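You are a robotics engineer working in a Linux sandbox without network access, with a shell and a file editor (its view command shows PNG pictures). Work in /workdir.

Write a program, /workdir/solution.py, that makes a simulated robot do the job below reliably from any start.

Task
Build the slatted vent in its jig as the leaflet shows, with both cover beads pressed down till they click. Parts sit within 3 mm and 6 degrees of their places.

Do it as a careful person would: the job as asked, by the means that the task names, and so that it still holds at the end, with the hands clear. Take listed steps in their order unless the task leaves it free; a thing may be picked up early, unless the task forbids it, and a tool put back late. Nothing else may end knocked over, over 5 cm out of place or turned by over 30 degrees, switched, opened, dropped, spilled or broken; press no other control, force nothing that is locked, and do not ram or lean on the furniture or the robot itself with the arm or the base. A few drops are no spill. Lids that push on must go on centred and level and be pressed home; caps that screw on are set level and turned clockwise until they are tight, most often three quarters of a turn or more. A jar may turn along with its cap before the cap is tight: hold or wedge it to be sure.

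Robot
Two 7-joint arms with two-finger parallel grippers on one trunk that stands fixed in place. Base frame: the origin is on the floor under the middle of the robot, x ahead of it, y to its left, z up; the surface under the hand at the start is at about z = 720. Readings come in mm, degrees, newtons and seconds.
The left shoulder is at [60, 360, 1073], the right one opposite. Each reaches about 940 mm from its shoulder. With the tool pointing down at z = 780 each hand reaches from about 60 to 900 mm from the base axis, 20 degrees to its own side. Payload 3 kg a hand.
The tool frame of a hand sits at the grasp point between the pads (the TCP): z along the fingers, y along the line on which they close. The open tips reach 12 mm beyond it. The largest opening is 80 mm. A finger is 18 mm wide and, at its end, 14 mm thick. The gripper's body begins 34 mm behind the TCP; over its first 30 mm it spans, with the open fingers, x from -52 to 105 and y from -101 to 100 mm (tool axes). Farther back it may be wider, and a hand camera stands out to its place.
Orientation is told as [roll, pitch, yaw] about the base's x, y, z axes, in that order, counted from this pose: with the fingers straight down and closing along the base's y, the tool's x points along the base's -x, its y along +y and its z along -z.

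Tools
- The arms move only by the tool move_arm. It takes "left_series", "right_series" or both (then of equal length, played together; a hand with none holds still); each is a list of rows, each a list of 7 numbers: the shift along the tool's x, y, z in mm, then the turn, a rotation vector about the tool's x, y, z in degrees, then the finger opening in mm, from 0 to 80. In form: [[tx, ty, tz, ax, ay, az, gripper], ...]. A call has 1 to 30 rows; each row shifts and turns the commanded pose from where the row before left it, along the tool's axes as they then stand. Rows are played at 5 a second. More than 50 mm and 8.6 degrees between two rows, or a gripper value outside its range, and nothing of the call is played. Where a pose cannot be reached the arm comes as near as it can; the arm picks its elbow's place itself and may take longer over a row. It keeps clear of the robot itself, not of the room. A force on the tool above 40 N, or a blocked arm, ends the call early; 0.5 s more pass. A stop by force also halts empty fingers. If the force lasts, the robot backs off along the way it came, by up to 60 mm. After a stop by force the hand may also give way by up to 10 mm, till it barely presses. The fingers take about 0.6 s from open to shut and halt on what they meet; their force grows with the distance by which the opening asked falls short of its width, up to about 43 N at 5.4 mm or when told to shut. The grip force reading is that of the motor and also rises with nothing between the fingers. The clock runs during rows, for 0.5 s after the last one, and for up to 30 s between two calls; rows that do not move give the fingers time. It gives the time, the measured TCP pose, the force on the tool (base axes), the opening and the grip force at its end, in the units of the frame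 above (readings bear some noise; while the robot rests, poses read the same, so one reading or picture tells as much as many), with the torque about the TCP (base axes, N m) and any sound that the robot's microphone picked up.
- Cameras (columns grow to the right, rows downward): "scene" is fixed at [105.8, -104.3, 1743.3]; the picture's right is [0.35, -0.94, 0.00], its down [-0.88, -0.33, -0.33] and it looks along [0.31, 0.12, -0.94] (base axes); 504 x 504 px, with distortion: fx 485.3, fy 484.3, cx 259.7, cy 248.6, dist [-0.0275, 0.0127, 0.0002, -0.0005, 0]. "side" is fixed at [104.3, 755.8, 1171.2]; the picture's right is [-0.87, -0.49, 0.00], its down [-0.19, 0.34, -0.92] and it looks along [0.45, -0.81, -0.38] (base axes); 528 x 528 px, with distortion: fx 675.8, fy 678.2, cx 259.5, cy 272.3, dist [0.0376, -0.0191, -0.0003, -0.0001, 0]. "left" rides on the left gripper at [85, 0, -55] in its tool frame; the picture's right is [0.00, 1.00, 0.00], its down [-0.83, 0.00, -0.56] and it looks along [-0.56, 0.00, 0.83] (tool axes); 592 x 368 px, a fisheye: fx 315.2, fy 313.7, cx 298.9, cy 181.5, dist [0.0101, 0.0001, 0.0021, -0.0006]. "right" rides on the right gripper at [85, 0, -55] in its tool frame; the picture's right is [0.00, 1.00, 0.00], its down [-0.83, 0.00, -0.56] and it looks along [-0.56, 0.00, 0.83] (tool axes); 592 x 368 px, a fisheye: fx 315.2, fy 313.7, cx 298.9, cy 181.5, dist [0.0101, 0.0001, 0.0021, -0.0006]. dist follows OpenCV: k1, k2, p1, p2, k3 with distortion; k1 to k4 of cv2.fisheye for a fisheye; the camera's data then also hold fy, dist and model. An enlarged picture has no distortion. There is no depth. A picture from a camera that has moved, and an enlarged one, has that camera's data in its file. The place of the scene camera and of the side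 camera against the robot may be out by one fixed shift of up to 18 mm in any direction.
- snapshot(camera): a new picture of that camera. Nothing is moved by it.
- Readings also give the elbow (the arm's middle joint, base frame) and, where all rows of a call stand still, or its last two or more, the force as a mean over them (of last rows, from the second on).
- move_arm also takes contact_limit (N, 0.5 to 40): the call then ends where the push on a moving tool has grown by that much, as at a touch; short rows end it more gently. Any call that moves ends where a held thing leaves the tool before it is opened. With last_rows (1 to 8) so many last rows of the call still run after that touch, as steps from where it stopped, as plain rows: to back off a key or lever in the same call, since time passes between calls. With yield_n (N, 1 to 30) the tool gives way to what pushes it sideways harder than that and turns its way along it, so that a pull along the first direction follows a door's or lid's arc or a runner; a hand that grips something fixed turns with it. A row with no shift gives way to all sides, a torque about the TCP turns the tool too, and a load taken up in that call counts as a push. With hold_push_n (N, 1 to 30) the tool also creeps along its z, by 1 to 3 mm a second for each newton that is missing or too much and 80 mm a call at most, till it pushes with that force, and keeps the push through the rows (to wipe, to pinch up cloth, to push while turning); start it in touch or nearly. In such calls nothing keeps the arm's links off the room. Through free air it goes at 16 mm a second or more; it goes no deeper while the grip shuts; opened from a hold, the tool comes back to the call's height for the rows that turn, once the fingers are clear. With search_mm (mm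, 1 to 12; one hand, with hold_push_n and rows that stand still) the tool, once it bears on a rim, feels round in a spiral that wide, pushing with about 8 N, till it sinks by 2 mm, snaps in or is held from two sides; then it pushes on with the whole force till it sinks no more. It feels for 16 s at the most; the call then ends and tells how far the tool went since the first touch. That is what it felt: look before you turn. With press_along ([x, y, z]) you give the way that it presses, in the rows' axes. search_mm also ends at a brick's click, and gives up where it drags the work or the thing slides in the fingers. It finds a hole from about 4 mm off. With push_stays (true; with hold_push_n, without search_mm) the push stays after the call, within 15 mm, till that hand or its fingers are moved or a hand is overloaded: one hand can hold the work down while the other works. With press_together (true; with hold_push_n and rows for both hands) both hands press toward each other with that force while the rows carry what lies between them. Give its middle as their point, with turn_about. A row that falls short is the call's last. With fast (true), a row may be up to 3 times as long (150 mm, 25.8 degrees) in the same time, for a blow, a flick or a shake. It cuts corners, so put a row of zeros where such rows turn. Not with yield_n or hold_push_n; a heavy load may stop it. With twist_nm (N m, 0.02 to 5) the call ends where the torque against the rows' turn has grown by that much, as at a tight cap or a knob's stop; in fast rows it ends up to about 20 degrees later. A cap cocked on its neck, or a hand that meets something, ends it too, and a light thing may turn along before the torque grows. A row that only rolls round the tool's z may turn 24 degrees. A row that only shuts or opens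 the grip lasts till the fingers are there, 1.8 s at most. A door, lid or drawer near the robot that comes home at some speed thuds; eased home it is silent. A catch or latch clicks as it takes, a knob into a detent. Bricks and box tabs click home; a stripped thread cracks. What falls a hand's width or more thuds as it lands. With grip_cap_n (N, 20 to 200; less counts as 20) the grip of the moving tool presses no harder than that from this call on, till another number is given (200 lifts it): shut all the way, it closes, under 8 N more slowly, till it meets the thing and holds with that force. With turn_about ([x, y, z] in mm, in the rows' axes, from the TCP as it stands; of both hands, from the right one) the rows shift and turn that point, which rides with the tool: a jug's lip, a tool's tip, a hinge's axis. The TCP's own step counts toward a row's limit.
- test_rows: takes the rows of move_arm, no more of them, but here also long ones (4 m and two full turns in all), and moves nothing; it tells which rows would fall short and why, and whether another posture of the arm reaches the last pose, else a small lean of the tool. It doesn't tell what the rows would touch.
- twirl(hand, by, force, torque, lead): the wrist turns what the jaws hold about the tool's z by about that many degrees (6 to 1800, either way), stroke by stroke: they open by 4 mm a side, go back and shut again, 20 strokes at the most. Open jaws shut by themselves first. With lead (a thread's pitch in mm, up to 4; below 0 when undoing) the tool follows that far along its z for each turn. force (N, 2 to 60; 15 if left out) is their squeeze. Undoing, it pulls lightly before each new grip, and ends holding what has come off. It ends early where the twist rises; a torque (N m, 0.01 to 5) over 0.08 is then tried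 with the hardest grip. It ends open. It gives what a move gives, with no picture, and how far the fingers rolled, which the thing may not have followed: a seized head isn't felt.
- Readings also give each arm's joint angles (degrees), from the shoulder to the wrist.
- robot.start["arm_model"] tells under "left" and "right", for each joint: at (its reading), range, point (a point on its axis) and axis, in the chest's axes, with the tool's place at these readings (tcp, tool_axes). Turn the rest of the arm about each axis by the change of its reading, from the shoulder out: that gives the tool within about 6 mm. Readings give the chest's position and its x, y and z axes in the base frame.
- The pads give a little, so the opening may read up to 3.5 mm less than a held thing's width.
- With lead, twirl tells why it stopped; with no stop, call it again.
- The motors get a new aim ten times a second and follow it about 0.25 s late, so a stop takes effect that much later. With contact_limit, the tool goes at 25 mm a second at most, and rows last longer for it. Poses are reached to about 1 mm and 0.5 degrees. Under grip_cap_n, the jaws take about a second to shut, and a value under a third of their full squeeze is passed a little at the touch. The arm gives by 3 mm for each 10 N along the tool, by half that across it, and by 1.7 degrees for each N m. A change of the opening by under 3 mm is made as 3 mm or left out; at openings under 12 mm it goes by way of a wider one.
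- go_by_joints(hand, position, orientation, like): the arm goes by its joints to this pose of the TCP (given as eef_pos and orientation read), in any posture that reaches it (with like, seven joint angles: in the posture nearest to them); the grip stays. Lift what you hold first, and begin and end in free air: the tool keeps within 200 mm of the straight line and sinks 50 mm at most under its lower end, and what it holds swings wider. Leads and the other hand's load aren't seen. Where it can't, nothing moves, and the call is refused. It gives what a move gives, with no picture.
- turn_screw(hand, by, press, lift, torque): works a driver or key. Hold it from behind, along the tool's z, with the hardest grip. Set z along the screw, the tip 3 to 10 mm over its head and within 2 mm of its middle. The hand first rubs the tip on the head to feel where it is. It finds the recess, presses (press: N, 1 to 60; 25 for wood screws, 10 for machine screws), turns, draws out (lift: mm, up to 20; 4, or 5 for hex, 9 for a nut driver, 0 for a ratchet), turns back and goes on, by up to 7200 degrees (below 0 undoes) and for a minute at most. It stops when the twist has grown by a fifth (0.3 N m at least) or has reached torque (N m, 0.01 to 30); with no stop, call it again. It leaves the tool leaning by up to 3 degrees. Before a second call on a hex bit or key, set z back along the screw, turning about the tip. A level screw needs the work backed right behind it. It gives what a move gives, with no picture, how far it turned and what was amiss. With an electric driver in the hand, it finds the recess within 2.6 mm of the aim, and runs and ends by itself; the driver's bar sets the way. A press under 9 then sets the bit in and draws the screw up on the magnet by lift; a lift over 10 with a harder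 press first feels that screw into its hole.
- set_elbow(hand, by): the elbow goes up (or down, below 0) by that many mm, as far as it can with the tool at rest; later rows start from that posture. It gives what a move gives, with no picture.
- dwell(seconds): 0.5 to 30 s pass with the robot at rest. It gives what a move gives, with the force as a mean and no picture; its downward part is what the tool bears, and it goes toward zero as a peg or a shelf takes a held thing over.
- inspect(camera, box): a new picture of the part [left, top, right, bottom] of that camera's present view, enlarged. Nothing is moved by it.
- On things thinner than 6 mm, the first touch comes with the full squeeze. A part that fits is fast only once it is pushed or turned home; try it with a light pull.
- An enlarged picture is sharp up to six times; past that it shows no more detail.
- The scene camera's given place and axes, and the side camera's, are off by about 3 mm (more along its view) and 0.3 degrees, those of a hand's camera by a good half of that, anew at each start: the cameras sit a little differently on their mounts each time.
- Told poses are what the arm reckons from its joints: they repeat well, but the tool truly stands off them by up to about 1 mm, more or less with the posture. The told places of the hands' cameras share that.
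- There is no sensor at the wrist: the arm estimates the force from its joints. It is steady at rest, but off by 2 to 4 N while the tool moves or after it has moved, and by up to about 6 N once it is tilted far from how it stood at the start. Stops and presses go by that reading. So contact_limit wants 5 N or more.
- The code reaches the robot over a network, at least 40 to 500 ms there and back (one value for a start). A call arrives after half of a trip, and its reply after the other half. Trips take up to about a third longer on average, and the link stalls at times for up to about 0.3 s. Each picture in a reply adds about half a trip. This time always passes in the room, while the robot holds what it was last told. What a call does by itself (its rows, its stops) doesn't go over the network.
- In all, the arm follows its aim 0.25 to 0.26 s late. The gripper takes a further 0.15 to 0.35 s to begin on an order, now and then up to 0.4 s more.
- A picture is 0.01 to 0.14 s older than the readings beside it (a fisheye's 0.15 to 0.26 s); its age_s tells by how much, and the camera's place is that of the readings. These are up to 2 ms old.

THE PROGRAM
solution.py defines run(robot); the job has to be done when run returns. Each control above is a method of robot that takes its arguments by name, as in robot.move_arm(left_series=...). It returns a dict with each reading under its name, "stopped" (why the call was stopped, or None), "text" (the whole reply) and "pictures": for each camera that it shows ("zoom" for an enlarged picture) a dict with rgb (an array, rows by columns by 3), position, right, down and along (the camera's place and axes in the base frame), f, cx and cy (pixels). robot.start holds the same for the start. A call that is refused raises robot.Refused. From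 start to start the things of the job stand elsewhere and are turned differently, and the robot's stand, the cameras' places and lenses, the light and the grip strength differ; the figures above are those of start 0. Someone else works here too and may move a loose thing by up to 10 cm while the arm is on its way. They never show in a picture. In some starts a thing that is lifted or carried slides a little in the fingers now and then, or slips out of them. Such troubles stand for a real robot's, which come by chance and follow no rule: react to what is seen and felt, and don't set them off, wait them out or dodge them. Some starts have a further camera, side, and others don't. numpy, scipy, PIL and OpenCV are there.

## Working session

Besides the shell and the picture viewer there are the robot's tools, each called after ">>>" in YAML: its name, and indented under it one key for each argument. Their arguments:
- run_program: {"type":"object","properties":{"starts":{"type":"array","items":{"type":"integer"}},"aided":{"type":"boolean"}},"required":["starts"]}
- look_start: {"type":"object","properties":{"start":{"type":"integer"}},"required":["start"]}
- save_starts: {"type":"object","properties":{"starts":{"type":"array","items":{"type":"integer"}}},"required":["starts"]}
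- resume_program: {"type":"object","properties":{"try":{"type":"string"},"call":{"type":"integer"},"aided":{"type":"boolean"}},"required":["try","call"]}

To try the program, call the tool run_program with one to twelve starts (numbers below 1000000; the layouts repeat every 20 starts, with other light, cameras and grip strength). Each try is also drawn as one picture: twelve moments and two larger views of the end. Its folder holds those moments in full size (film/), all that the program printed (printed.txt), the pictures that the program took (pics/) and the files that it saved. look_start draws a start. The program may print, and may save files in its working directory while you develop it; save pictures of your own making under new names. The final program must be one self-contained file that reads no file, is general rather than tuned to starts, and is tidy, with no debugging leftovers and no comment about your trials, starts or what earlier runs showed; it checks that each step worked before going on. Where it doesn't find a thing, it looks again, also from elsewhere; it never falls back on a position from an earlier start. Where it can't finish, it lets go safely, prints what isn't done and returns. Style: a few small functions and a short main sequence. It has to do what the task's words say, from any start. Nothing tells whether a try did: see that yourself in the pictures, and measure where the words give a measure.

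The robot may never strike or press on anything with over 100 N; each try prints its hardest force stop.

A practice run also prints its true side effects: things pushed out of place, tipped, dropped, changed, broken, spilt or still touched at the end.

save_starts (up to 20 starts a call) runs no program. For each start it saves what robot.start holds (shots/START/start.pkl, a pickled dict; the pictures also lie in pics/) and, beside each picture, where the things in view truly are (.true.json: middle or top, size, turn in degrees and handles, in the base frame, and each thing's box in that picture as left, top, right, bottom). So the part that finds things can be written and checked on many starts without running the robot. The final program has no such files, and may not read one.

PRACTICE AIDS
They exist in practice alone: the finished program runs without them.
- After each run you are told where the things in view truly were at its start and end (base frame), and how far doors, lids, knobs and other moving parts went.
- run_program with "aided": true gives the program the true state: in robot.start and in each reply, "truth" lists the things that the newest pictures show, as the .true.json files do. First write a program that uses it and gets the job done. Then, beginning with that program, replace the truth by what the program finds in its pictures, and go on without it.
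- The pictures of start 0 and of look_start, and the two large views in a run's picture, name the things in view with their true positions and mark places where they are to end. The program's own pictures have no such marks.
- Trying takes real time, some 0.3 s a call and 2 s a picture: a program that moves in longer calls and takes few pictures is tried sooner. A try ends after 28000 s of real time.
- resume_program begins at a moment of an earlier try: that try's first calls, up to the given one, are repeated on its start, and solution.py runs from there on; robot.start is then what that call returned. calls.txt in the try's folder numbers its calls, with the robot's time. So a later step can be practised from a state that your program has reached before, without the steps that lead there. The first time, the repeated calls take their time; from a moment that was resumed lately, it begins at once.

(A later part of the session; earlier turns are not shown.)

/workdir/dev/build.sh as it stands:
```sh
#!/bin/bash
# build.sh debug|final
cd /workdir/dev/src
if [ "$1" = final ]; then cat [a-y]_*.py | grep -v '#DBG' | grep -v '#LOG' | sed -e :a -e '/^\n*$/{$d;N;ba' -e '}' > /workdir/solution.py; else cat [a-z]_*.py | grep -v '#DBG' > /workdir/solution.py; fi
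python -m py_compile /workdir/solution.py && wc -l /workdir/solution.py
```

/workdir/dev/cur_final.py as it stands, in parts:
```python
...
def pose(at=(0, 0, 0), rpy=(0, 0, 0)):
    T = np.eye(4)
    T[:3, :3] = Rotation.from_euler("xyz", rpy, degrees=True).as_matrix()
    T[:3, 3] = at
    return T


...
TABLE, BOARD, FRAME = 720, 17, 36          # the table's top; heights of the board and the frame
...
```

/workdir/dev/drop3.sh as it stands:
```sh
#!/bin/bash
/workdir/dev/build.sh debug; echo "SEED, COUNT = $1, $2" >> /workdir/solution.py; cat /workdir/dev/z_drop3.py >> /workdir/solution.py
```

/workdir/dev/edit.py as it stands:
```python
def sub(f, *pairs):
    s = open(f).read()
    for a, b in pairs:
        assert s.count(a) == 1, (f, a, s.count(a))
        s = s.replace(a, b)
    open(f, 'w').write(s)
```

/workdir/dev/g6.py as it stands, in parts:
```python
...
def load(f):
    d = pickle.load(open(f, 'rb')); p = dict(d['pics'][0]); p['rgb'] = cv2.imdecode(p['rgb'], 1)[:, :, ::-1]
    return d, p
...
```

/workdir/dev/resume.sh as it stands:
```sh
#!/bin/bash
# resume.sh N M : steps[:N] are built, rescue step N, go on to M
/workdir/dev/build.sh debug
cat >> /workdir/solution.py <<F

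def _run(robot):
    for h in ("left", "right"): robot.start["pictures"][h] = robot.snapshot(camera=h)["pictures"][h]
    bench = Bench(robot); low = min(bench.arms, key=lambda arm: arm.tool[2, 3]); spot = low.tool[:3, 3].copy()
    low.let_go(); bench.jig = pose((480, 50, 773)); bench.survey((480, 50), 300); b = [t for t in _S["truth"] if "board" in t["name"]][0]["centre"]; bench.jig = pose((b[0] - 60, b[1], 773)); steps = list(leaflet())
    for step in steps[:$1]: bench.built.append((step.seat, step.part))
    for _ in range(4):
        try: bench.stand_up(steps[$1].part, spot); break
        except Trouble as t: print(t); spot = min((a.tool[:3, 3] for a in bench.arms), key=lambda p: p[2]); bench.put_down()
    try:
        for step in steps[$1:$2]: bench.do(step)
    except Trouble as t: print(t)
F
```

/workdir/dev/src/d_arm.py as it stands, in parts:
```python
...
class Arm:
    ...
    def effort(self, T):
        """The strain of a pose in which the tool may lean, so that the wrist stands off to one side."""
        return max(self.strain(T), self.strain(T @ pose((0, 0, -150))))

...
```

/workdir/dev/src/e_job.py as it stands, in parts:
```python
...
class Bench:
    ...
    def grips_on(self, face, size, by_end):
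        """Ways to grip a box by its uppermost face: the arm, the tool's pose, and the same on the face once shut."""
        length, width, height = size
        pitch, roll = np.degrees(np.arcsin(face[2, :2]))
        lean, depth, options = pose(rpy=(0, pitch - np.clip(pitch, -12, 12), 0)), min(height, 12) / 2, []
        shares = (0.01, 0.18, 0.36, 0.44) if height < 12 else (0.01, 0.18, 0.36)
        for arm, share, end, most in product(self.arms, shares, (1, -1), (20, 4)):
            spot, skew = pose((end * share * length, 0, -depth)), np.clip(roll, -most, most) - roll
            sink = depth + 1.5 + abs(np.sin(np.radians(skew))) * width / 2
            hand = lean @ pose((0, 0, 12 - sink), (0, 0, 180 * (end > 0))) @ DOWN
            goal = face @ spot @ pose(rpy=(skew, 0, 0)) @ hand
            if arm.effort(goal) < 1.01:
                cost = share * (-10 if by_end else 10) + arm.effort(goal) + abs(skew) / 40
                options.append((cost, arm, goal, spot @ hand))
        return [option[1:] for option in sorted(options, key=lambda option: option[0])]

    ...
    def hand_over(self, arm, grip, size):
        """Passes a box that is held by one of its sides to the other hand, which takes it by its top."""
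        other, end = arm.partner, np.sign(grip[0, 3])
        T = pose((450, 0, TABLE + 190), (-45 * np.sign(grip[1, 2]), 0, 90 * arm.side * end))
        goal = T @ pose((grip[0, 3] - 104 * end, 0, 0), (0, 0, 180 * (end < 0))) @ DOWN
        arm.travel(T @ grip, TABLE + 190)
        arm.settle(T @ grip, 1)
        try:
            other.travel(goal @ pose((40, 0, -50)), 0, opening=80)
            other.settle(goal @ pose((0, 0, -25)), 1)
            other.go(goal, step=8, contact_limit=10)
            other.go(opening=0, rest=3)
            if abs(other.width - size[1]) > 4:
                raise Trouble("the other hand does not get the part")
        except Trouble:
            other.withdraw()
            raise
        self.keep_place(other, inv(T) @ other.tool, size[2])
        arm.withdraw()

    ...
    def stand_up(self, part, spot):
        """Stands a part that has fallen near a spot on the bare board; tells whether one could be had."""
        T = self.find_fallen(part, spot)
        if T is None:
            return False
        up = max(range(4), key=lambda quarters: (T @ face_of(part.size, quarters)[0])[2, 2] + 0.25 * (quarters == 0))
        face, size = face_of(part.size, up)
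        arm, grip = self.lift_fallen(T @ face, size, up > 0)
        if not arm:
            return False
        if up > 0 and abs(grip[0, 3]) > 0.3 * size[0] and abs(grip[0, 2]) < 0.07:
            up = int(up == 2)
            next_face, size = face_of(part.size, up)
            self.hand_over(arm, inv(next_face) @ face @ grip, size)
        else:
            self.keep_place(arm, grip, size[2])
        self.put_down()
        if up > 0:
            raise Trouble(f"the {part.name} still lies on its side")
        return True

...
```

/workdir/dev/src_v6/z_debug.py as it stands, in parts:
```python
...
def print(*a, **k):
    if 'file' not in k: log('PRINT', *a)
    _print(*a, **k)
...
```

```bash
cd /workdir; python - <<'E'
import json,glob
for s in range(20):
    f=glob.glob(f'shots/{s}/**/*scene.true.json',recursive=True)
    if not f: continue
    d=json.load(open(f[0]))
    d=d if isinstance(d,list) else d.get('things',d)
    for t in d:
        if 'board' in t['name']: print(s,{k:v for k,v in t.items() if k in('centre','size','turn','yaw','turn_deg')})
E
cat dev/src/c_see.py dev/src/c_tilted.py
```

```text
0 {'centre': [460.0, 40.0, 734.0], 'size': [650.0, 330.0, 29.0], 'yaw': -90.0}
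1 {'centre': [510.0, -10.0, 734.0], 'size': [650.0, 330.0, 29.0], 'yaw': -90.0}
2 {'centre': [510.0, 90.0, 734.0], 'size': [650.0, 330.0, 29.0], 'yaw': -90.0}
3 {'centre': [610.0, -10.0, 734.0], 'size': [650.0, 330.0, 29.0], 'yaw': -90.0}
4 {'centre': [510.0, 40.0, 734.0], 'size': [650.0, 330.0, 29.0], 'yaw': -90.0}
5 {'centre': [610.0, -10.0, 734.0], 'size': [650.0, 330.0, 29.0], 'yaw': -90.0}
6 {'centre': [460.0, -10.0, 734.0], 'size': [650.0, 330.0, 29.0], 'yaw': -90.0}
7 {'centre': [560.0, 40.0, 734.0], 'size': [650.0, 330.0, 29.0], 'yaw': -90.0}
8 {'centre': [610.0, 90.0, 734.0], 'size': [650.0, 330.0, 29.0], 'yaw': -90.0}
9 {'centre': [560.0, 90.0, 734.0], 'size': [650.0, 330.0, 29.0], 'yaw': -90.0}
10 {'centre': [610.0, 90.0, 734.0], 'size': [650.0, 330.0, 29.0], 'yaw': -90.0}
11 {'centre': [560.0, 140.0, 734.0], 'size': [650.0, 330.0, 29.0], 'yaw': -90.0}
12 {'centre': [460.0, -10.0, 734.0], 'size': [650.0, 330.0, 29.0], 'yaw': -90.0}
13 {'centre': [610.0, -10.0, 734.0], 'size': [650.0, 330.0, 29.0], 'yaw': -90.0}
14 {'centre': [460.0, 90.0, 734.0], 'size': [650.0, 330.0, 29.0], 'yaw': -90.0}
15 {'centre': [660.0, 40.0, 734.0], 'size': [650.0, 330.0, 29.0], 'yaw': -90.0}
16 {'centre': [510.0, -10.0, 734.0], 'size': [650.0, 330.0, 29.0], 'yaw': -90.0}
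17 {'centre': [460.0, -10.0, 734.0], 'size': [650.0, 330.0, 29.0], 'yaw': -90.0}
18 {'centre': [510.0, 140.0, 734.0], 'size': [650.0, 330.0, 29.0], 'yaw': -90.0}
19 {'centre': [610.0, 140.0, 734.0], 'size': [650.0, 330.0, 29.0], 'yaw': -90.0}
# ---------------------------------------------------------------- seeing

def sample(image, uv):
    return cv2.remap(image, uv.astype(np.float32), None, cv2.INTER_LINEAR, borderMode=cv2.BORDER_REPLICATE)


def sides_of(edges):
    """Sorts pieces of edge into a model's two long sides (0, 1) and its two ends (2, 3)."""
    run, middle = np.abs(edges[:, 1] - edges[:, 0]), edges.mean(1) - edges.mean((0, 1))
    return np.where(run[:, 0] > 5 * norm(run[:, 1:], axis=1), middle[:, 1] > 0, 2 + (middle[:, 0] > 0))


def ways_of(edges):
    run = edges[..., 1, :] - edges[..., 0, :]
    return np.rint(np.arctan2(run[..., 1], run[..., 0]) * 16 / np.pi).astype(int) % 16


def edge_maps(tones, seen=1):
    """How much edge there is at each point of a picture, in each of 16 directions."""
    gy, gx = np.gradient(tones, axis=(0, 1))
    a, b = (gx * gx - gy * gy).sum(2), (2 * gx * gy).sum(2)
    power, near = np.hypot(a, b), np.ones((3, 3))
    scale = seen / (0.3 * (cv2.dilate(power, near) + 0.02 ** 2))
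    ways = (-a * np.cos(turn) - b * np.sin(turn) - 0.7 * power for turn in np.arange(16) * np.pi / 8)
    return [cv2.dilate((np.maximum(way, 0) * scale).astype(np.float32), near) for way in ways]


def fit(views, edges, T, slack, size=None, blurs=(2.0, 1.0, 0.5, 0.25)):
    """Draws a model from the pose T onto the pictures' edges; gives the pose and how well it fits.

    slack tells how far each of the six coordinates may be out. With size, the model hides itself.
    """
    slack, shift = np.array(slack, float), np.zeros(6)
    placed = lambda s: T @ pose(s[:3], s[3:])
    for blur in blurs:
        middles = apply(placed(shift), edges.mean(1))
        shown = [(view, view.sees(middles, [block(placed(shift), size)] if size else [])) for view in views]
        if min(seen.sum() for _, seen in shown) < 12:
            return T, 0.0
        drawn = lambda s: [view.project(apply(placed(s), edges[seen])) for view, seen in shown]
        scale = np.hstack([view.f / norm(middles[seen] - view.eye[:3, 3], axis=1) for view, seen in shown])
        ends, spread = drawn(shift), np.maximum(blur * scale, 0.8)[:, None]
        found = [view.edges_near(run, min(np.ceil(3 * spread.max()) + 2, 60)) for view, run in zip(views, ends)]
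        normal, where, strength = map(np.vstack, zip(*found))
        moved = lambda s: ((np.vstack(drawn(s)) - np.vstack(ends)).mean(1) * normal).sum(1)
        J = np.stack([moved(shift + 0.01 * axis) / 0.01 for axis in np.eye(6)], 1) / spread
        for _ in range(6):
            miss = (where - moved(shift)[:, None]) / spread
            match = strength * np.exp(-miss ** 2 / 2)
            share = match / (match.sum(1, keepdims=True) + 0.15)
            shift += np.linalg.solve(J.T * share.sum(1) @ J + np.diag(slack ** -2),
                                     J.T @ (share * miss).sum(1) - shift / slack ** 2)
    sides, support = np.hstack([sides_of(edges)[seen] for _, seen in shown]), match.max(1)
    if DEBUG is not None: DEBUG.update(ends=np.vstack(ends), sup=support, side=sides, view=np.hstack([[i] * seen.sum() for i, (_, seen) in enumerate(shown)]))  #DBG
    per_side = [(support[sides == side].sum() + 0.6) / ((sides == side).sum() + 1) for side in range(4)]
    return placed(shift), np.prod(per_side) ** 0.25


def best_of(fits):
    return max(fits, key=lambda fit: fit[1])


class View:
    """A picture, the pose of its camera, and the boxes that hide things in it."""

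    def __init__(self, picture, eye, blocks):
        self.tones = cv2.GaussianBlur(np.log(picture["rgb"].astype(np.float32) + 25), (0, 0), 0.8)
        self.f, self.centre = picture["f"], np.array([picture["cx"], picture["cy"]])
        self.eye, self.blocks = eye, blocks

    def project(self, points):
        local = apply(inv(self.eye), points)
        return local[..., :2] / np.maximum(local[..., 2:], 1.0) * self.f + self.centre

    def sees(self, points, blocks=()):
        uv = self.project(points)
        seen = ((uv > 4) & (uv < np.array(self.tones.shape[1::-1]) - 5)).all(-1)
        for T, corner, opposite in [*self.blocks, *blocks]:
            eye = apply(inv(T), self.eye[:3, 3])
            ray = apply(inv(T), points) - eye + 1e-9
            a, b = (corner - eye) / ray, (opposite - eye) / ray
            seen &= np.minimum(a, b).max(-1) > np.minimum(np.maximum(a, b).min(-1), 0.995)
        return seen

    def edges_near(self, ends, reach):
        """For each piece: its normal in the picture, and place and strength of the edges beside it."""
        along = ends[:, 1] - ends[:, 0]
        normal = along[:, ::-1] * (1, -1) / (norm(along, axis=1, keepdims=True) + 1e-9)
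        offsets = np.arange(-reach, reach + 0.1, 0.5)
        spots = ends[:, None, 0] + along[:, None] * np.linspace(0.1, 0.9, 7)[:, None]
        uv = spots[:, :, None] + normal[:, None, None] * offsets[:, None]
        profile = sample(self.tones, uv.reshape(-1, len(offsets), 2)).reshape(len(ends), 7, -1, 3).mean(1)
        slope = norm(profile[:, 3:] - profile[:, :-3], axis=2) / 1.5
        before, here, after = slope[:, :-2], slope[:, 1:-1], slope[:, 2:]
        peak = (here > before) & (here >= after)
        where = offsets[1:-4] + 0.75 + 0.25 * (before - after) / np.minimum(before - 2 * here + after, -1e-9)
        return normal, np.where(peak, where, 0), peak * here ** 2 / (here ** 2 + 0.02 ** 2)

    def fit(self, *model, **options):
        return fit([self], *model, **options)

    @cached_property
    def maps(self):
        return np.array([cv2.GaussianBlur(cv2.dilate(m, np.ones((2, 2))), (0, 0), 0.8) for m in edge_maps(self.tones)])

    def backing(self, edges, shifts=0):
        """How well the picture bears out each piece of edge, from 0 to 1."""
        u, v = np.moveaxis(np.rint(self.project(edges.mean(-2) + shifts)).astype(int), -1, 0)
        _, rows, columns = self.maps.shape
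        return self.maps[ways_of(self.project(edges)), v.clip(0, rows - 1), u.clip(0, columns - 1)]

    def segments(self):
        """The straight edges in the picture, as the rays to their two ends, each one unit of height long."""
        grey = cv2.normalize(self.tones.mean(2), None, 0, 255, cv2.NORM_MINMAX, cv2.CV_8U)
        ends = (cv2.createLineSegmentDetector().detect(grey)[0].reshape(-1, 2, 2) - self.centre) / self.f
        rays = np.dstack([ends, np.ones(ends.shape[:2])]) @ self.eye[:3, :3].T
        return rays / rays[..., 2:]

    def search(self, edges, middle, radius, yaws, count=8):
        """The likeliest level poses of a model's top outline within radius of a point, at its height."""
        top = edges[(edges[..., 2] == 0).all(1)]
        sides, margin, span = sides_of(top), int(norm(top, axis=2).max()) + 1, 2 * radius + 1
        steps = np.arange(-radius - margin, radius + margin + 1.0)
        plane = np.dstack([*np.meshgrid(steps, steps), np.zeros((len(steps),) * 2)]) + middle
        seen = cv2.resize(self.sees(plane[::4, ::4]).astype(np.float32), plane.shape[:2])
        maps = edge_maps(cv2.GaussianBlur(sample(self.tones, self.project(plane)), (0, 0), 0.6), seen)
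        best, best_yaw = np.zeros((2, radius + 1, radius + 1))
        for yaw in yaws:
            turned = apply(pose(rpy=(0, 0, yaw)), top)
            spots = np.rint(turned.mean(1)).astype(int) + margin
            sums = np.zeros((4, *best.shape), np.float32)
            for side, way, (x, y, _) in zip(sides, ways_of(turned), spots):
                sums[side] += maps[way][y:y + span:2, x:x + span:2]
            score = (sums / np.bincount(sides)[:, None, None] + [[[0]], [[0]], [[0.4]], [[0.4]]]).prod(0)
            best_yaw[score > best], best = yaw, np.maximum(best, score)
        found = []
        for _ in range(count):
            y, x = np.unravel_index(best.argmax(), best.shape)
            found.append(pose(middle + (2 * x - radius, 2 * y - radius, 0), (0, 0, best_yaw[y, x])))
            cv2.circle(best, (int(x), int(y)), 3, 0, -1)
        return found


# ---------------------------------------------------------------- finding a part that has fallen

def box_edges(size, longest):
    x, y, z = np.divide(size, (2, 2, 1))
    runs = [line((-x, b, c), (x, b, c), longest=3 * longest) for b in (-y, y) for c in (0, -z)]
    ends = [line((a, -y, 0), (a, y, 0), (a, y, -z), (a, -y, -z), (a, -y, 0), longest=longest) for a in (-x, x)]
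    return np.vstack(runs + ends)


def depth_in(points, blocks):
    """How deep the points reach into any of the boxes; below zero, how far they keep clear."""
    return max(np.minimum(apply(inv(T), points) - a, b - apply(inv(T), points)).min(-1).max() for T, a, b in blocks)


def lines_in(views, middle, radius):
    """Straight edges in space round a point: those of each picture, at the depths that the others bear out."""
    heights = np.array([(z - rise, z + rise) for z in range(TABLE, TABLE + 110, 2) for rise in range(-40, 41)], float)
    for view in views:
        eye = view.eye[:3, 3]
        for rays in view.segments():
            a, b = eye + rays * (middle[2] - eye[2])
            if norm(b - a) < 35 or norm((a + b) / 2 - middle) > radius:
                continue
            ends = eye + rays * (heights[np.abs(np.diff(heights)[:, 0]) < 0.8 * norm(b - a), :, None] - eye[2])
            cuts = np.linspace(ends[:, 0], ends[:, 1], 8, axis=1)
            pieces = np.stack([cuts[:, :-1], cuts[:, 1:]], 2)
            score = np.mean([other.backing(pieces).mean(1) for other in views if other is not view], 0)
            for _ in range(2):
                best = ends[score.argmax()]
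                if score.max() > 0.55:
                    yield best
                score[norm(ends - best, axis=2).max(1) < 7] = 0


def box_along(views, a, b, size):
    """The likeliest pose of a box that has one of its long edges on the line from a to b, and its score."""
    edges, half = box_edges(size, 9), np.divide(size, 2)
    centred = edges.mean(1) + half * (0, 0, 1)
    faces = np.sign(centred) * np.isclose(np.abs(centred), half)
    sides = np.array([(1, 1, 0, 0), (1, 1, 0, 0), (0, 0, 1, 0), (0, 0, 0, 1.0)])[sides_of(edges)]
    along, play = (b - a) / norm(b - a), max(half[0] - norm(b - a) / 2, 0) + 2
    heading = pose(rpy=(0, -np.degrees(np.arcsin(along[2])), np.degrees(np.arctan2(along[1], along[0]))))
    rolls = Rotation.from_euler("zx", list(product((0, 180), range(0, 360, 6))), degrees=True)
    turns = heading[:3, :3] @ rolls.as_matrix()
    origins = (a + b) / 2 - turns[:, :, 1] * half[1]
    slides = np.arange(-play, play, 3)[:, None] * along
    placed = np.einsum("tij,pej->tpei", turns, edges) + origins[:, None, None]
    score = 1
    for view in views:
        eye = np.einsum("tji,tj->ti", turns, view.eye[:3, 3] - origins) + half * (0, 0, 1)
        seen = (faces * eye[:, None] > half).any(-1)[:, None]
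        backing = view.backing(placed[:, None], slides[:, None]) * seen
        score = score * (backing @ sides / (seen @ sides).clip(1) + 0.1).prod(-1)
    turn, slide = np.unravel_index(score.argmax(), score.shape)
    T = pose(origins[turn] + slides[slide])
    T[:3, :3] = turns[turn]
    return T, score.max() ** (0.25 / len(views)) - 0.1


def face_of(size, quarters):
    """The pose on a part of the face so many quarter turns round from its top, and its size counted from there."""
    turned = (size[0], size[2], size[1]) if quarters % 2 else size
    return pose((0, 0, -size[2] / 2), (90 * quarters, 0, 0)) @ pose((0, 0, turned[2] / 2)), turned


def top_up(views, part, T):
    """Turns a box over if the part's marks ask for it, and shifts it if a shoulder was taken for an end."""
    poses = [(T @ pose((x, 0, 0)) @ face_of(part.size, quarters)[0], x)
             for x, quarters in product((0, -10.5, 10.5), (0, 2))]
    shown = lambda T: np.mean([view.backing(apply(T, part.marks)) for view in views]) if len(part.marks) else 0
    return best_of((T, shown(T) + 0.15 * T[2, 2] - 0.01 * abs(x)) for T, x in poses)[0]


def sureness(views, part, T):
    """How well the pictures show a part at a pose: its edges all round, and plain wood between them."""
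    length, _, height = part.size
    core = [line((-0.42 * length, 0), (0.42 * length, 0), z=-share * height)[:, 0] for share in (0.25, 0.5, 0.75)]
    edges, shares, patchiness = box_edges(part.size, 3), [], []
    for view in views:
        seen, backing = view.sees(apply(T, edges.mean(1)), [block(T, part.size)]), view.backing(apply(T, edges))
        sides = [seen & (sides_of(edges).clip(1) == side) for side in (1, 1, 2, 3)]
        shares += [(backing[side].sum() + 0.6) / (side.sum() + 1) + 0.1 for side in sides]
        tones = sample(view.tones, view.project(apply(T, core)))
        patchiness += list(norm(tones - np.median(tones, 1, keepdims=True), axis=2)[view.sees(apply(T, core))])
    if DEBUG is not None: DEBUG.update(patch=np.mean(patchiness or [1]))  #DBG
    return (np.prod(shares) ** (1 / len(shares)) - 0.1) * (part is STILE or np.mean(patchiness or [1]) < 0.17)


def lying_about(views, part, middle, blocks):
    """Poses at which parts of one kind may lie round a point, clear of the boxes, and how sure each is."""
    edges, (length, _, height) = box_edges(part.size, 3), part.size
    axis = line((-0.4 * length, 0), (0.4 * length, 0), z=-height / 2)
    waist = edges[np.abs(edges[..., 0]) < 0.42 * length]
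    lines = [ends for ends in lines_in(views, middle, 160) if max(-depth_in(end, blocks) for end in ends) > 2.5]
    for T, score in sorted((box_along(views, *ends, part.size) for ends in lines), key=lambda box: -box[1])[:60]:
        T, _ = fit(views, edges, T, (3, 3, 3, 5, 3, 2), part.size, (2, 1, 0.5, 0.3))
        overlap = max(depth_in(apply(T, waist), blocks), TABLE - apply(T, edges)[..., 2].min())
        if overlap < 3.5 and depth_in(apply(T, axis), blocks) < -1:
            yield top_up(views, part, T), score * sureness(views, part, T)
```

```bash
cd /workdir/dev/src; PYTHONPATH=.. python - <<'E'
from edit import sub
sub('e_job.py',
 ("cost = share * (-10 if by_end else 10) + arm.effort(goal) + abs(skew) / 40","cost = 10 * abs(share - 0.36 * by_end) + arm.effort(goal) + abs(skew) / 40"),
 ("T = pose((450, 0, TABLE + 190), (","T = pose((max(450, self.jig[0, 3]), 0, TABLE + 190), ("),
 ("if up > 0 and abs(grip[0, 3]) > 0.3 * size[0] and abs(grip[0, 2]) < 0.07:","if up > 0 and 0.3 < abs(grip[0, 3]) / size[0] < 0.4 and abs(grip[0, 2]) < 0.07:"))
E
cd ..; ./resume.sh 4 5
```

```text
1010 /workdir/solution.py
```

>>> resume_program:
  try: "037_start505"
  call: 160
  aided: true

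```text
start 505: the program ran to its end; ended at 1581 s after 795 calls; force stops 0; side effects: none; picture: runs/044_start505/film.png
truly, at the start (base frame, mm): far vent stile middle [710.0, -10.0, 759.0], turned -90.0 degrees; dovetailed rail middle [497.0, -217.0, 755.0], turned 95.0 degrees; dovetailed rail middle [693.0, -200.0, 755.0], turned -90.0 degrees; vent slat middle [495.0, 225.0, 754.0], turned 0.0 degrees; vent slat middle [537.0, 225.0, 754.0], turned 0.0 degrees; vent slat middle [579.0, 225.0, 754.0], turned 0.0 degrees; vent slat middle [621.0, 225.0, 754.0], turned 0.0 degrees; vent slat middle [663.0, 225.0, 754.0], turned 0.0 degrees; vent slat middle [705.0, 225.0, 754.0], turned 0.0 degrees; walnut cover bead middle [590.0, -268.0, 753.0], turned 0.0 degrees; walnut cover bead middle [590.0, -315.0, 753.0], turned 0.0 degrees; near vent stile middle [475.0, -10.0, 759.0], turned -90.0 degrees; vent kit board middle [610.0, -10.0, 734.0], turned -90.0 degrees
truly, at the end (base frame, mm): far vent stile middle [627.0, -15.0, 759.0], turned -90.0 degrees; dovetailed rail middle [553.0, -124.0, 755.0], turned 90.0 degrees; dovetailed rail middle [552.0, 92.0, 755.0], turned -90.0 degrees; vent slat middle [495.0, 220.0, 754.0], turned 0.0 degrees; vent slat middle [551.0, -78.0, 778.0], turned 91.0 degrees; vent slat middle [557.0, -80.0, 766.0], turned 97.0 degrees; vent slat middle [621.0, 221.0, 754.0], turned 0.0 degrees; vent slat middle [553.0, -31.0, 756.0], turned 90.0 degrees; vent slat middle [559.0, -93.0, 765.0], turned 96.0 degrees; walnut cover bead middle [593.0, -272.0, 753.0], turned 0.0 degrees; walnut cover bead middle [594.0, -319.0, 753.0], turned 0.0 degrees; near vent stile middle [476.0, -16.0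, 759.0], turned -90.0 degrees; vent kit board middle [612.0, -15.0, 734.0], turned -90.0 degrees; folded orange t-shirt middle [620.0, 561.0, 749.0], turned -89.0 degrees; folded orange t-shirt middle [626.0, 553.0, 729.0], turned -91.0 degrees; vent leaflet middle [937.0, 81.0, 853.0], turned -88.0 degrees
the fallen part is not in the fingers
the fallen part is not in the fingers
the fallen part lay too close to something to be gripped
the slat does not sit in its place
the slat does not sit in its place
the slat does not sit in its place
the slat does not sit in its place
the slat does not sit in its place
the slat does not sit in its place
the slat does not sit in its place
the slat does not sit in its place
the slat does not sit in its place
the slat does not sit in its place
a slat could not be fitted
calls 795 pics 129 sim 1581 real 1066
```

```bash
cd /workdir/runs; grep -E "PRINT|STRAY|DROP|stop|guarded (feel|drag)|SEATED|FOUND" 044_start505/log.txt | cut -c1-250 | head -70
```

```text
294.5    FOUND 0.65
294.5    STRAY slat views 6 spot [ 513. -140.  973.] -> [ 559.  -70.  768.   82.   14. -175.] | slat est-true [ 0.  -0.8  1.8] tilt 100 TRUTH [([561.0, -86.0, 764.0], -140.0, 100)]
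310.3    call 33 stop: stopped in row 6 (right hand): the force on the tool changed by as muc heard: None [504.7, -97.6, 790.4] [-0.5, -1.3, 1.4]
310.3    guarded feel_down left [ -0.68  -0.13 -30.87   0.37  -0.01   0.23] True
323.0    call 39 stop: stopped in row 8 (right hand): the force on the tool changed by as muc heard: None [609.3, -84.4, 791.0] [1.6, -2.6, 2.9]
323.0    guarded feel_down left [ 1.01  0.27 -5.16 -0.23 -0.12  0.05] True
324.8 PRINT the fallen part is not in the fingers
347.9    FOUND 0.71
347.9    STRAY slat views 9 spot [609. -84. 793.] -> [562. -73. 762.  89.  15. 179.] | slat est-true [ 0.7 -0.4  0.7] tilt 90 TRUTH [([561.0, -90.0, 761.0], -180.0, 90)]
363.4    call 59 stop: stopped in row 7 (right hand): the force on the tool changed by as muc heard: None [503.9, -90.4, 787.5] [0.0, -1.6, 1.1]
363.4    guarded feel_down left [ -0.28  -0.22 -32.56  -0.14  -0.01   0.33] True
372.0    call 65 stop: stopped in row 7 (right hand): the force on the tool changed by as muc heard: None [491.4, -90.8, 787.0] [1.2, -2.4, -0.4]
372.0    guarded feel_down left [  0.62  -0.81 -35.3   -0.15   0.    -0.16] True
385.1    guarded feel_down left [ 0.16 -0.68 -1.49 -0.11 -0.3   0.14] False
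391.3 PRINT the fallen part is not in the fingers
413.2    FOUND 0.69
413.2    STRAY slat views 12 spot [620. -89. 787.] -> [561. -73. 762.  88.  16. 178.] | slat est-true [ 0.4 -0.2  0.7] tilt 91 TRUTH [([560.0, -90.0, 761.0], -180.0, 91)]
428.2    call 91 stop: stopped in row 8 (right hand): the force on the tool changed by as muc heard: None [502.8, -88.9, 787.5] [0.1, -4.0, 0.6]
428.2    guarded feel_down left [ -0.4    0.17 -33.03  -0.1    0.11  -0.24] True
437.0    call 97 stop: stopped in row 7 (right hand): the force on the tool changed by as muc heard: None [491.5, -88.5, 787.6] [0.4, -0.6, 2.1]
437.0    guarded feel_down left [ -0.77   0.21 -36.21   0.49   0.1    0.15] True
448.2    call 105 stop: stopped in row 7 (right hand): the force on the tool changed by as muc heard: None [528.2, -89.4, 787.5] [-0.7, -1.8, 1.1]
448.2    guarded feel_down left [  0.45   0.48 -26.1   -0.3    0.01  -0.24] True
460.4    call 111 stop: stopped in row 8 (right hand): the force on the tool changed by as muc heard: None [581.3, -91.0, 787.3] [-0.1, -0.2, 1.9]
460.4    guarded feel_down left [  0.1   -0.57 -11.57  -0.14  -0.    -0.05] True
472.4    call 117 stop: stopped in row 7 (right hand): the force on the tool changed by as muc heard: None [553.8, -89.9, 787.6] [1.6, -1.7, 1.3]
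472.4    guarded feel_down left [ -0.35   0.8  -19.31   0.04   0.1   -0.05] True
481.7    guarded feel_down left [-0.56  0.45  0.88  0.04  0.2  -0.04] False
491.3    call 129 stop: stopped in row 10 (right hand): the force on the tool changed by as mu heard: None [555.6, -90.4, 776.4] [0.3, -2.5, 1.5]
491.3    guarded feel_down left [ 0.2   0.06 -8.    0.07  0.    0.05] True
495.3 PRINT the fallen part lay too close to something to be gripped
511.8    FOUND 0.72
511.8    STRAY slat views 15 spot [557. -72. 776.] -> [565. -62. 763. -87. -14. -11.] | slat est-true [ 1.2  0.  -0. ] tilt 93 TRUTH [([561.0, -79.0, 762.0], -180.0, 93)]
527.4    call 148 stop: stopped in row 8 (right hand): the force on the tool changed by as muc heard: None [506.6, -69.3, 783.1] [-0.4, -2.1, 0.7]
527.4    guarded feel_down left [ -0.64   0.19 -26.5   -0.32   0.    -0.03] True
536.5    call 154 stop: stopped in row 8 (right hand): the force on the tool changed by as muc heard: None [494.4, -67.3, 788.0] [2.3, -1.6, 0.7]
536.5    guarded feel_down left [ -1.     0.13 -34.23  -0.12   0.    -0.03] True
545.6    call 160 stop: stopped in row 8 (right hand): the force on the tool changed by as muc heard: None [531.9, -73.4, 786.1] [0.3, -0.6, 2.0]
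545.6    guarded feel_down left [ -0.59   0.99 -23.27   0.24   0.19   0.28] True
558.2    call 166 stop: stopped in row 8 (right hand): the force on the tool changed by as muc heard: None [583.1, -83.4, 788.0] [0.7, -2.2, 1.0]
558.2    guarded feel_down left [  0.55  -0.72 -12.7    0.02  -0.    -0.03] True
570.1    call 172 stop: stopped in row 7 (right hand): the force on the tool changed by as muc heard: None [555.4, -78.4, 788.2] [-0.1, -2.4, 0.7]
570.1    guarded feel_down left [ -0.22   0.52 -19.6   -0.15  -0.11   0.26] True
579.2    call 178 stop: stopped in row 8 (right hand): the force on the tool changed by as muc heard: None [563.4, -44.6, 784.4] [-0.3, -1.1, 1.5]
579.2    guarded feel_down left [ -0.67   0.51 -14.     0.12   0.19   0.18] True
587.5    call 183 stop: stopped in row 7 (right hand): the force on the tool changed by as muc heard: None [549.0, -113.7, 786.9] [0.8, -1.6, 1.2]
587.5    guarded feel_down left [ -0.54  -0.88 -19.89   0.02  -0.01   0.17] True
633.2    SEATED slat finish 0.31 [ 0.    0.   -0.87 -0.   -0.04 -0.01]
633.2 PRINT the slat does not sit in its place
661.8    FOUND 0.59
661.8    STRAY slat views 25 spot [550. -67. 825.] -> [549. -83. 790.  40.  -3.  -3.] | slat est-true [-0.  0.  1.] tilt 43 TRUTH [([550.0, -72.0, 776.0], 91.0, 43), ([556.0, -80.0, 763.0], 137.0, 84)]
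676.7    guarded feel_down left [ 0.66  0.12 -0.64  0.17 -0.16 -0.22] False
688.3    call 242 stop: stopped in row 9 (right hand): the force on the tool changed by as muc heard: None [710.1, -12.7, 774.9] [1.8, -0.9, 1.9]
737.8    SEATED slat finish 0.30 [ 0.    0.   -5.52 -0.    0.02  0.01]
737.8 PRINT the slat does not sit in its place
759.1    FOUND 0.62
759.1    STRAY slat views 36 spot [551. -68. 825.] -> [548. -85. 792.  41.  -3.  -2.] | slat est-true [ 0.3 -0.1  0.3] tilt 43 TRUTH [([549.0, -74.0, 778.0], 91.0, 43), ([556.0, -79.0, 762.0], 145.0, 86)]
774.4    guarded feel_down left [ 0.37 -0.17  0.    0.06 -0.23  0.03] False
787.7    call 303 stop: stopped in row 9 (right hand): the force on the tool changed by as muc heard: None [710.4, -14.6, 773.0] [-1.0, -1.6, 2.8]
840.3    call 339 stop: stopped in row 3 (right hand): the force on the tool changed by as muc heard: None [552.7, -86.3, 800.6] [-1.9, -2.1, 1.2]
854.3    SEATED slat finish 0.31 [-0.    0.   -3.73  0.    0.04  0.01]
854.3 PRINT the slat does not sit in its place
875.3    FOUND 0.60
875.3    STRAY slat views 49 spot [552. -71. 825.] -> [550. -87. 791.  40.  -3.  -3.] | slat est-true [ 0.3 -0.6  0.9] tilt 43 TRUTH [([551.0, -75.0, 777.0], 91.0, 43), ([557.0, -81.0, 762.0], 141.0, 85)]
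891.6    guarded feel_down left [-0.33  0.41 -0.06  0.09 -0.17 -0.05] False
903.9    call 376 stop: stopped in row 8 (right hand): the force on the tool changed by as muc heard: None [711.4, -14.6, 774.9] [-0.1, -2.7, 1.5]
945.1    call 403 stop: stopped in row 3 (right hand): the force on the tool changed by as muc heard: None [551.1, -86.4, 799.9] [-1.1, -0.9, 4.0]
951.7    SEATED slat finish 0.26 [ 0.    0.   -2.13 -0.    0.01  0.  ]
951.7 PRINT the slat does not sit in its place
972.8    FOUND 0.57
```

View /workdir/runs/044_start505/film.png

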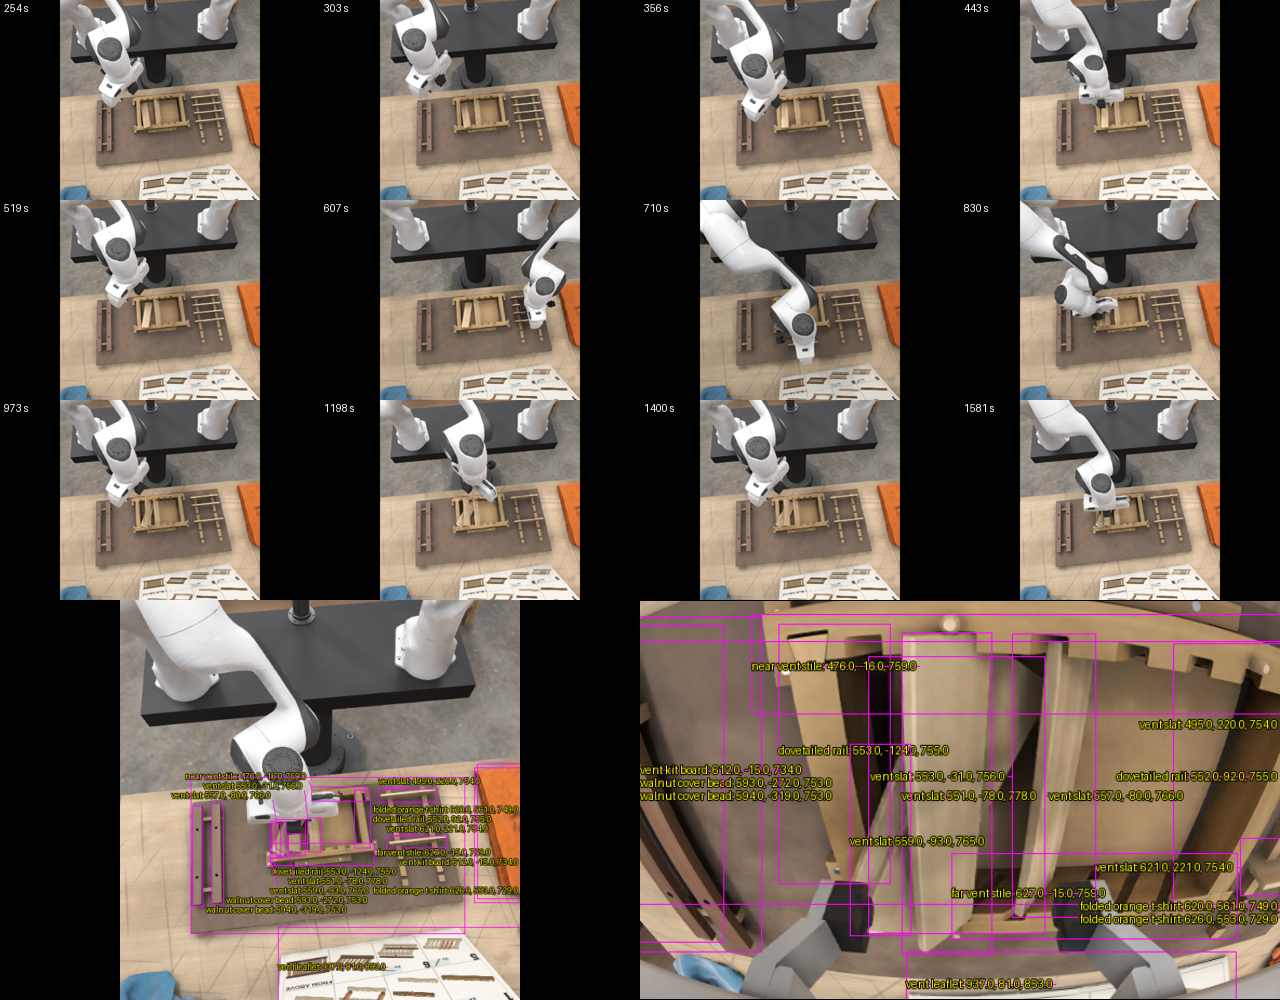

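```bash
cd /workdir/dev/src; PYTHONPATH=.. python - <<'E'
from edit import sub
sub('e_job.py',
 ("        shares = (0.01, 0.18, 0.36, 0.44) if height < 12 else (0.01, 0.18, 0.36)\n",
  "        shares = [0.01, 0.18, 0.36] + [0.44] * int(height < 12 and abs(pitch) > 5)\n"),
 ("cost = 10 * abs(share - 0.36 * by_end) + arm.effort(goal) + abs(skew) / 40","cost = share * (-10 if by_end else 10) + arm.effort(goal) + abs(skew) / 40 - goal[2, 3] / 100"))
E
cd ..; ./resume.sh 4 5
```

```text
1010 /workdir/solution.py
```

>>> resume_program:
  try: "037_start505"
  call: 160
  aided: true

```text
start 505: the program ran to its end; ended at 455 s after 109 calls; force stops 0; side effects: none; picture: runs/045_start505/film.png
truly, at the start (base frame, mm): far vent stile middle [710.0, -10.0, 759.0], turned -90.0 degrees; dovetailed rail middle [497.0, -217.0, 755.0], turned 95.0 degrees; dovetailed rail middle [693.0, -200.0, 755.0], turned -90.0 degrees; vent slat middle [495.0, 225.0, 754.0], turned 0.0 degrees; vent slat middle [537.0, 225.0, 754.0], turned 0.0 degrees; vent slat middle [579.0, 225.0, 754.0], turned 0.0 degrees; vent slat middle [621.0, 225.0, 754.0], turned 0.0 degrees; vent slat middle [663.0, 225.0, 754.0], turned 0.0 degrees; vent slat middle [705.0, 225.0, 754.0], turned 0.0 degrees; walnut cover bead middle [590.0, -268.0, 753.0], turned 0.0 degrees; walnut cover bead middle [590.0, -315.0, 753.0], turned 0.0 degrees; near vent stile middle [475.0, -10.0, 759.0], turned -90.0 degrees; vent kit board middle [610.0, -10.0, 734.0], turned -90.0 degrees
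truly, at the end (base frame, mm): far vent stile middle [626.0, -10.0, 759.0], turned -90.0 degrees; dovetailed rail middle [550.0, -118.0, 755.0], turned 90.0 degrees; dovetailed rail middle [550.0, 98.0, 755.0], turned -90.0 degrees; vent slat middle [495.0, 225.0, 754.0], turned 0.0 degrees; vent slat middle [537.0, 225.0, 754.0], turned 0.0 degrees; vent slat middle [550.0, -55.0, 756.0], turned 90.0 degrees; vent slat middle [621.0, 225.0, 754.0], turned 0.0 degrees; vent slat middle [550.0, -25.0, 756.0], turned 90.0 degrees; vent slat middle [710.0, -10.0, 754.0], turned 180.0 degrees; walnut cover bead middle [590.0, -268.0, 753.0], turned 0.0 degrees; walnut cover bead middle [590.0, -315.0, 753.0], turned 0.0 degrees; near vent stile middle [475.0, -11.0, 759.0], turned -90.0 degrees; vent kit board middle [610.0, -10.0, 734.0], turned -90.0 degrees; vent leaflet middle [937.0, 81.0, 853.0], turned -88.0 degrees
right arm stopped: stopped in row 16 (right hand): the held thing left the tool; the commanded pose is now the measured one
calls 109 pics 15 sim 455 real 161
```

>>> resume_program:
  try: "037_start502"
  call: 156
  aided: true

```text
start 502: the program ran to its end; ended at 393 s after 107 calls; force stops 0; side effects: none; picture: runs/046_start502/film.png
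truly, at the start (base frame, mm): far vent stile middle [665.0, 157.0, 759.0], turned 91.0 degrees; dovetailed rail middle [427.0, -100.0, 755.0], turned -90.0 degrees; dovetailed rail middle [593.0, -100.0, 755.0], turned -90.0 degrees; vent slat middle [395.0, 325.0, 754.0], turned 0.0 degrees; vent slat middle [437.0, 325.0, 754.0], turned 0.0 degrees; vent slat middle [479.0, 325.0, 754.0], turned 0.0 degrees; vent slat middle [521.0, 325.0, 754.0], turned 0.0 degrees; vent slat middle [563.0, 325.0, 754.0], turned 0.0 degrees; vent slat middle [605.0, 325.0, 754.0], turned 0.0 degrees; walnut cover bead middle [490.0, -168.0, 753.0], turned 0.0 degrees; walnut cover bead middle [490.0, -215.0, 753.0], turned 0.0 degrees; vent kit board middle [510.0, 90.0, 734.0], turned -90.0 degrees; near vent stile middle [375.0, 90.0, 759.0], turned -90.0 degrees; folded orange t-shirt middle [520.0, 661.0, 749.0], turned -89.0 degrees; folded orange t-shirt middle [526.0, 653.0, 729.0], turned -91.0 degrees; vent leaflet middle [819.0, 135.0, 853.0], turned -93.0 degrees
truly, at the end (base frame, mm): far vent stile middle [526.0, 91.0, 759.0], turned -90.0 degrees; dovetailed rail middle [450.0, -17.0, 755.0], turned -90.0 degrees; dovetailed rail middle [450.0, 199.0, 755.0], turned -90.0 degrees; vent slat middle [395.0, 325.0, 754.0], turned 0.0 degrees; vent slat middle [450.0, 45.0, 756.0], turned 90.0 degrees; vent slat middle [479.0, 325.0, 754.0], turned 0.0 degrees; vent slat middle [521.0, 325.0, 754.0], turned 0.0 degrees; vent slat middle [450.0, 75.0, 756.0], turned 90.0 degrees; vent slat middle [609.0, 92.0, 754.0], turned 0.0 degrees; walnut cover bead middle [490.0, -168.0, 753.0], turned 0.0 degrees; walnut cover bead middle [490.0, -215.0, 753.0], turned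 0.0 degrees; near vent stile middle [375.0, 91.0, 759.0], turned -90.0 degrees; vent kit board middle [510.0, 90.0, 734.0], turned -90.0 degrees; vent leaflet middle [819.0, 135.0, 853.0], turned -93.0 degrees
the slat still lies on its side
calls 107 pics 15 sim 392 real 141
```

```bash
cd /workdir/runs; grep -E "PRINT|STRAY|DROP|stop|guarded (feel|drag|hand|put)|SEATED|FOUND" 045_start505/log.txt | cut -c1-250 | head -40
```

```text
293.9    FOUND 0.65
293.9    STRAY slat views 6 spot [ 513. -140.  973.] -> [ 558.  -70.  769.   82.   14. -175.] | slat est-true [-0.6 -0.8  2.3] tilt 100 TRUTH [([561.0, -86.0, 764.0], -140.0, 100)]
311.3    guarded feel_down left [ 0.34  0.18 -1.75 -0.14 -0.02  0.  ] False
318.6    call 36 stop: stopped in row 16 (right hand): the held thing left the tool; the comm heard: None [710.2, -74.7, 813.2] [1.3, 0.1, 0.4]
318.6 PRINT right arm stopped: stopped in row 16 (right hand): the held thing left the tool; the commanded pose is now the measured one
340.0    FOUND 0.78
340.0    STRAY slat views 9 spot [710. -75. 813.] -> [672.  -2. 740. -89.  -0.  86.] | slat est-true [ 0.3 -0.2 -0.6] tilt 90 TRUTH [([689.0, -3.0, 740.0], -1.0, 90)]
356.0    call 55 stop: stopped in row 15 (right hand): the force on the tool changed by as mu heard: None [686.7, -53.8, 760.5] [1.3, -0.9, 1.5]
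356.0    guarded feel_down left [ -0.88  -0.64 -13.69  -0.09  -0.01  -0.25] True
372.6    guarded feel_down left [-1.84  0.81 -3.13 -0.31  0.11 -0.05] False
390.9    guarded hand_over left [-0.46  0.35 -0.64  0.    0.07  0.21] False
409.9    call 81 stop: stopped in row 10 (right hand): the force on the tool changed by as mu heard: None [710.0, -64.5, 772.7] [0.5, -0.6, 0.0]
409.9    guarded put_down left [ -0.   -0.5 -25.3  -0.   -0.4  -0.1] True
454.7    SEATED slat finish 0.74 [-0.    0.   -0.87 -0.    0.25  0.08]
```

```bash
cd /workdir/dev; cp -r src src_v7; ./drop3.sh 11 3
```

```text
1010 /workdir/solution.py
```

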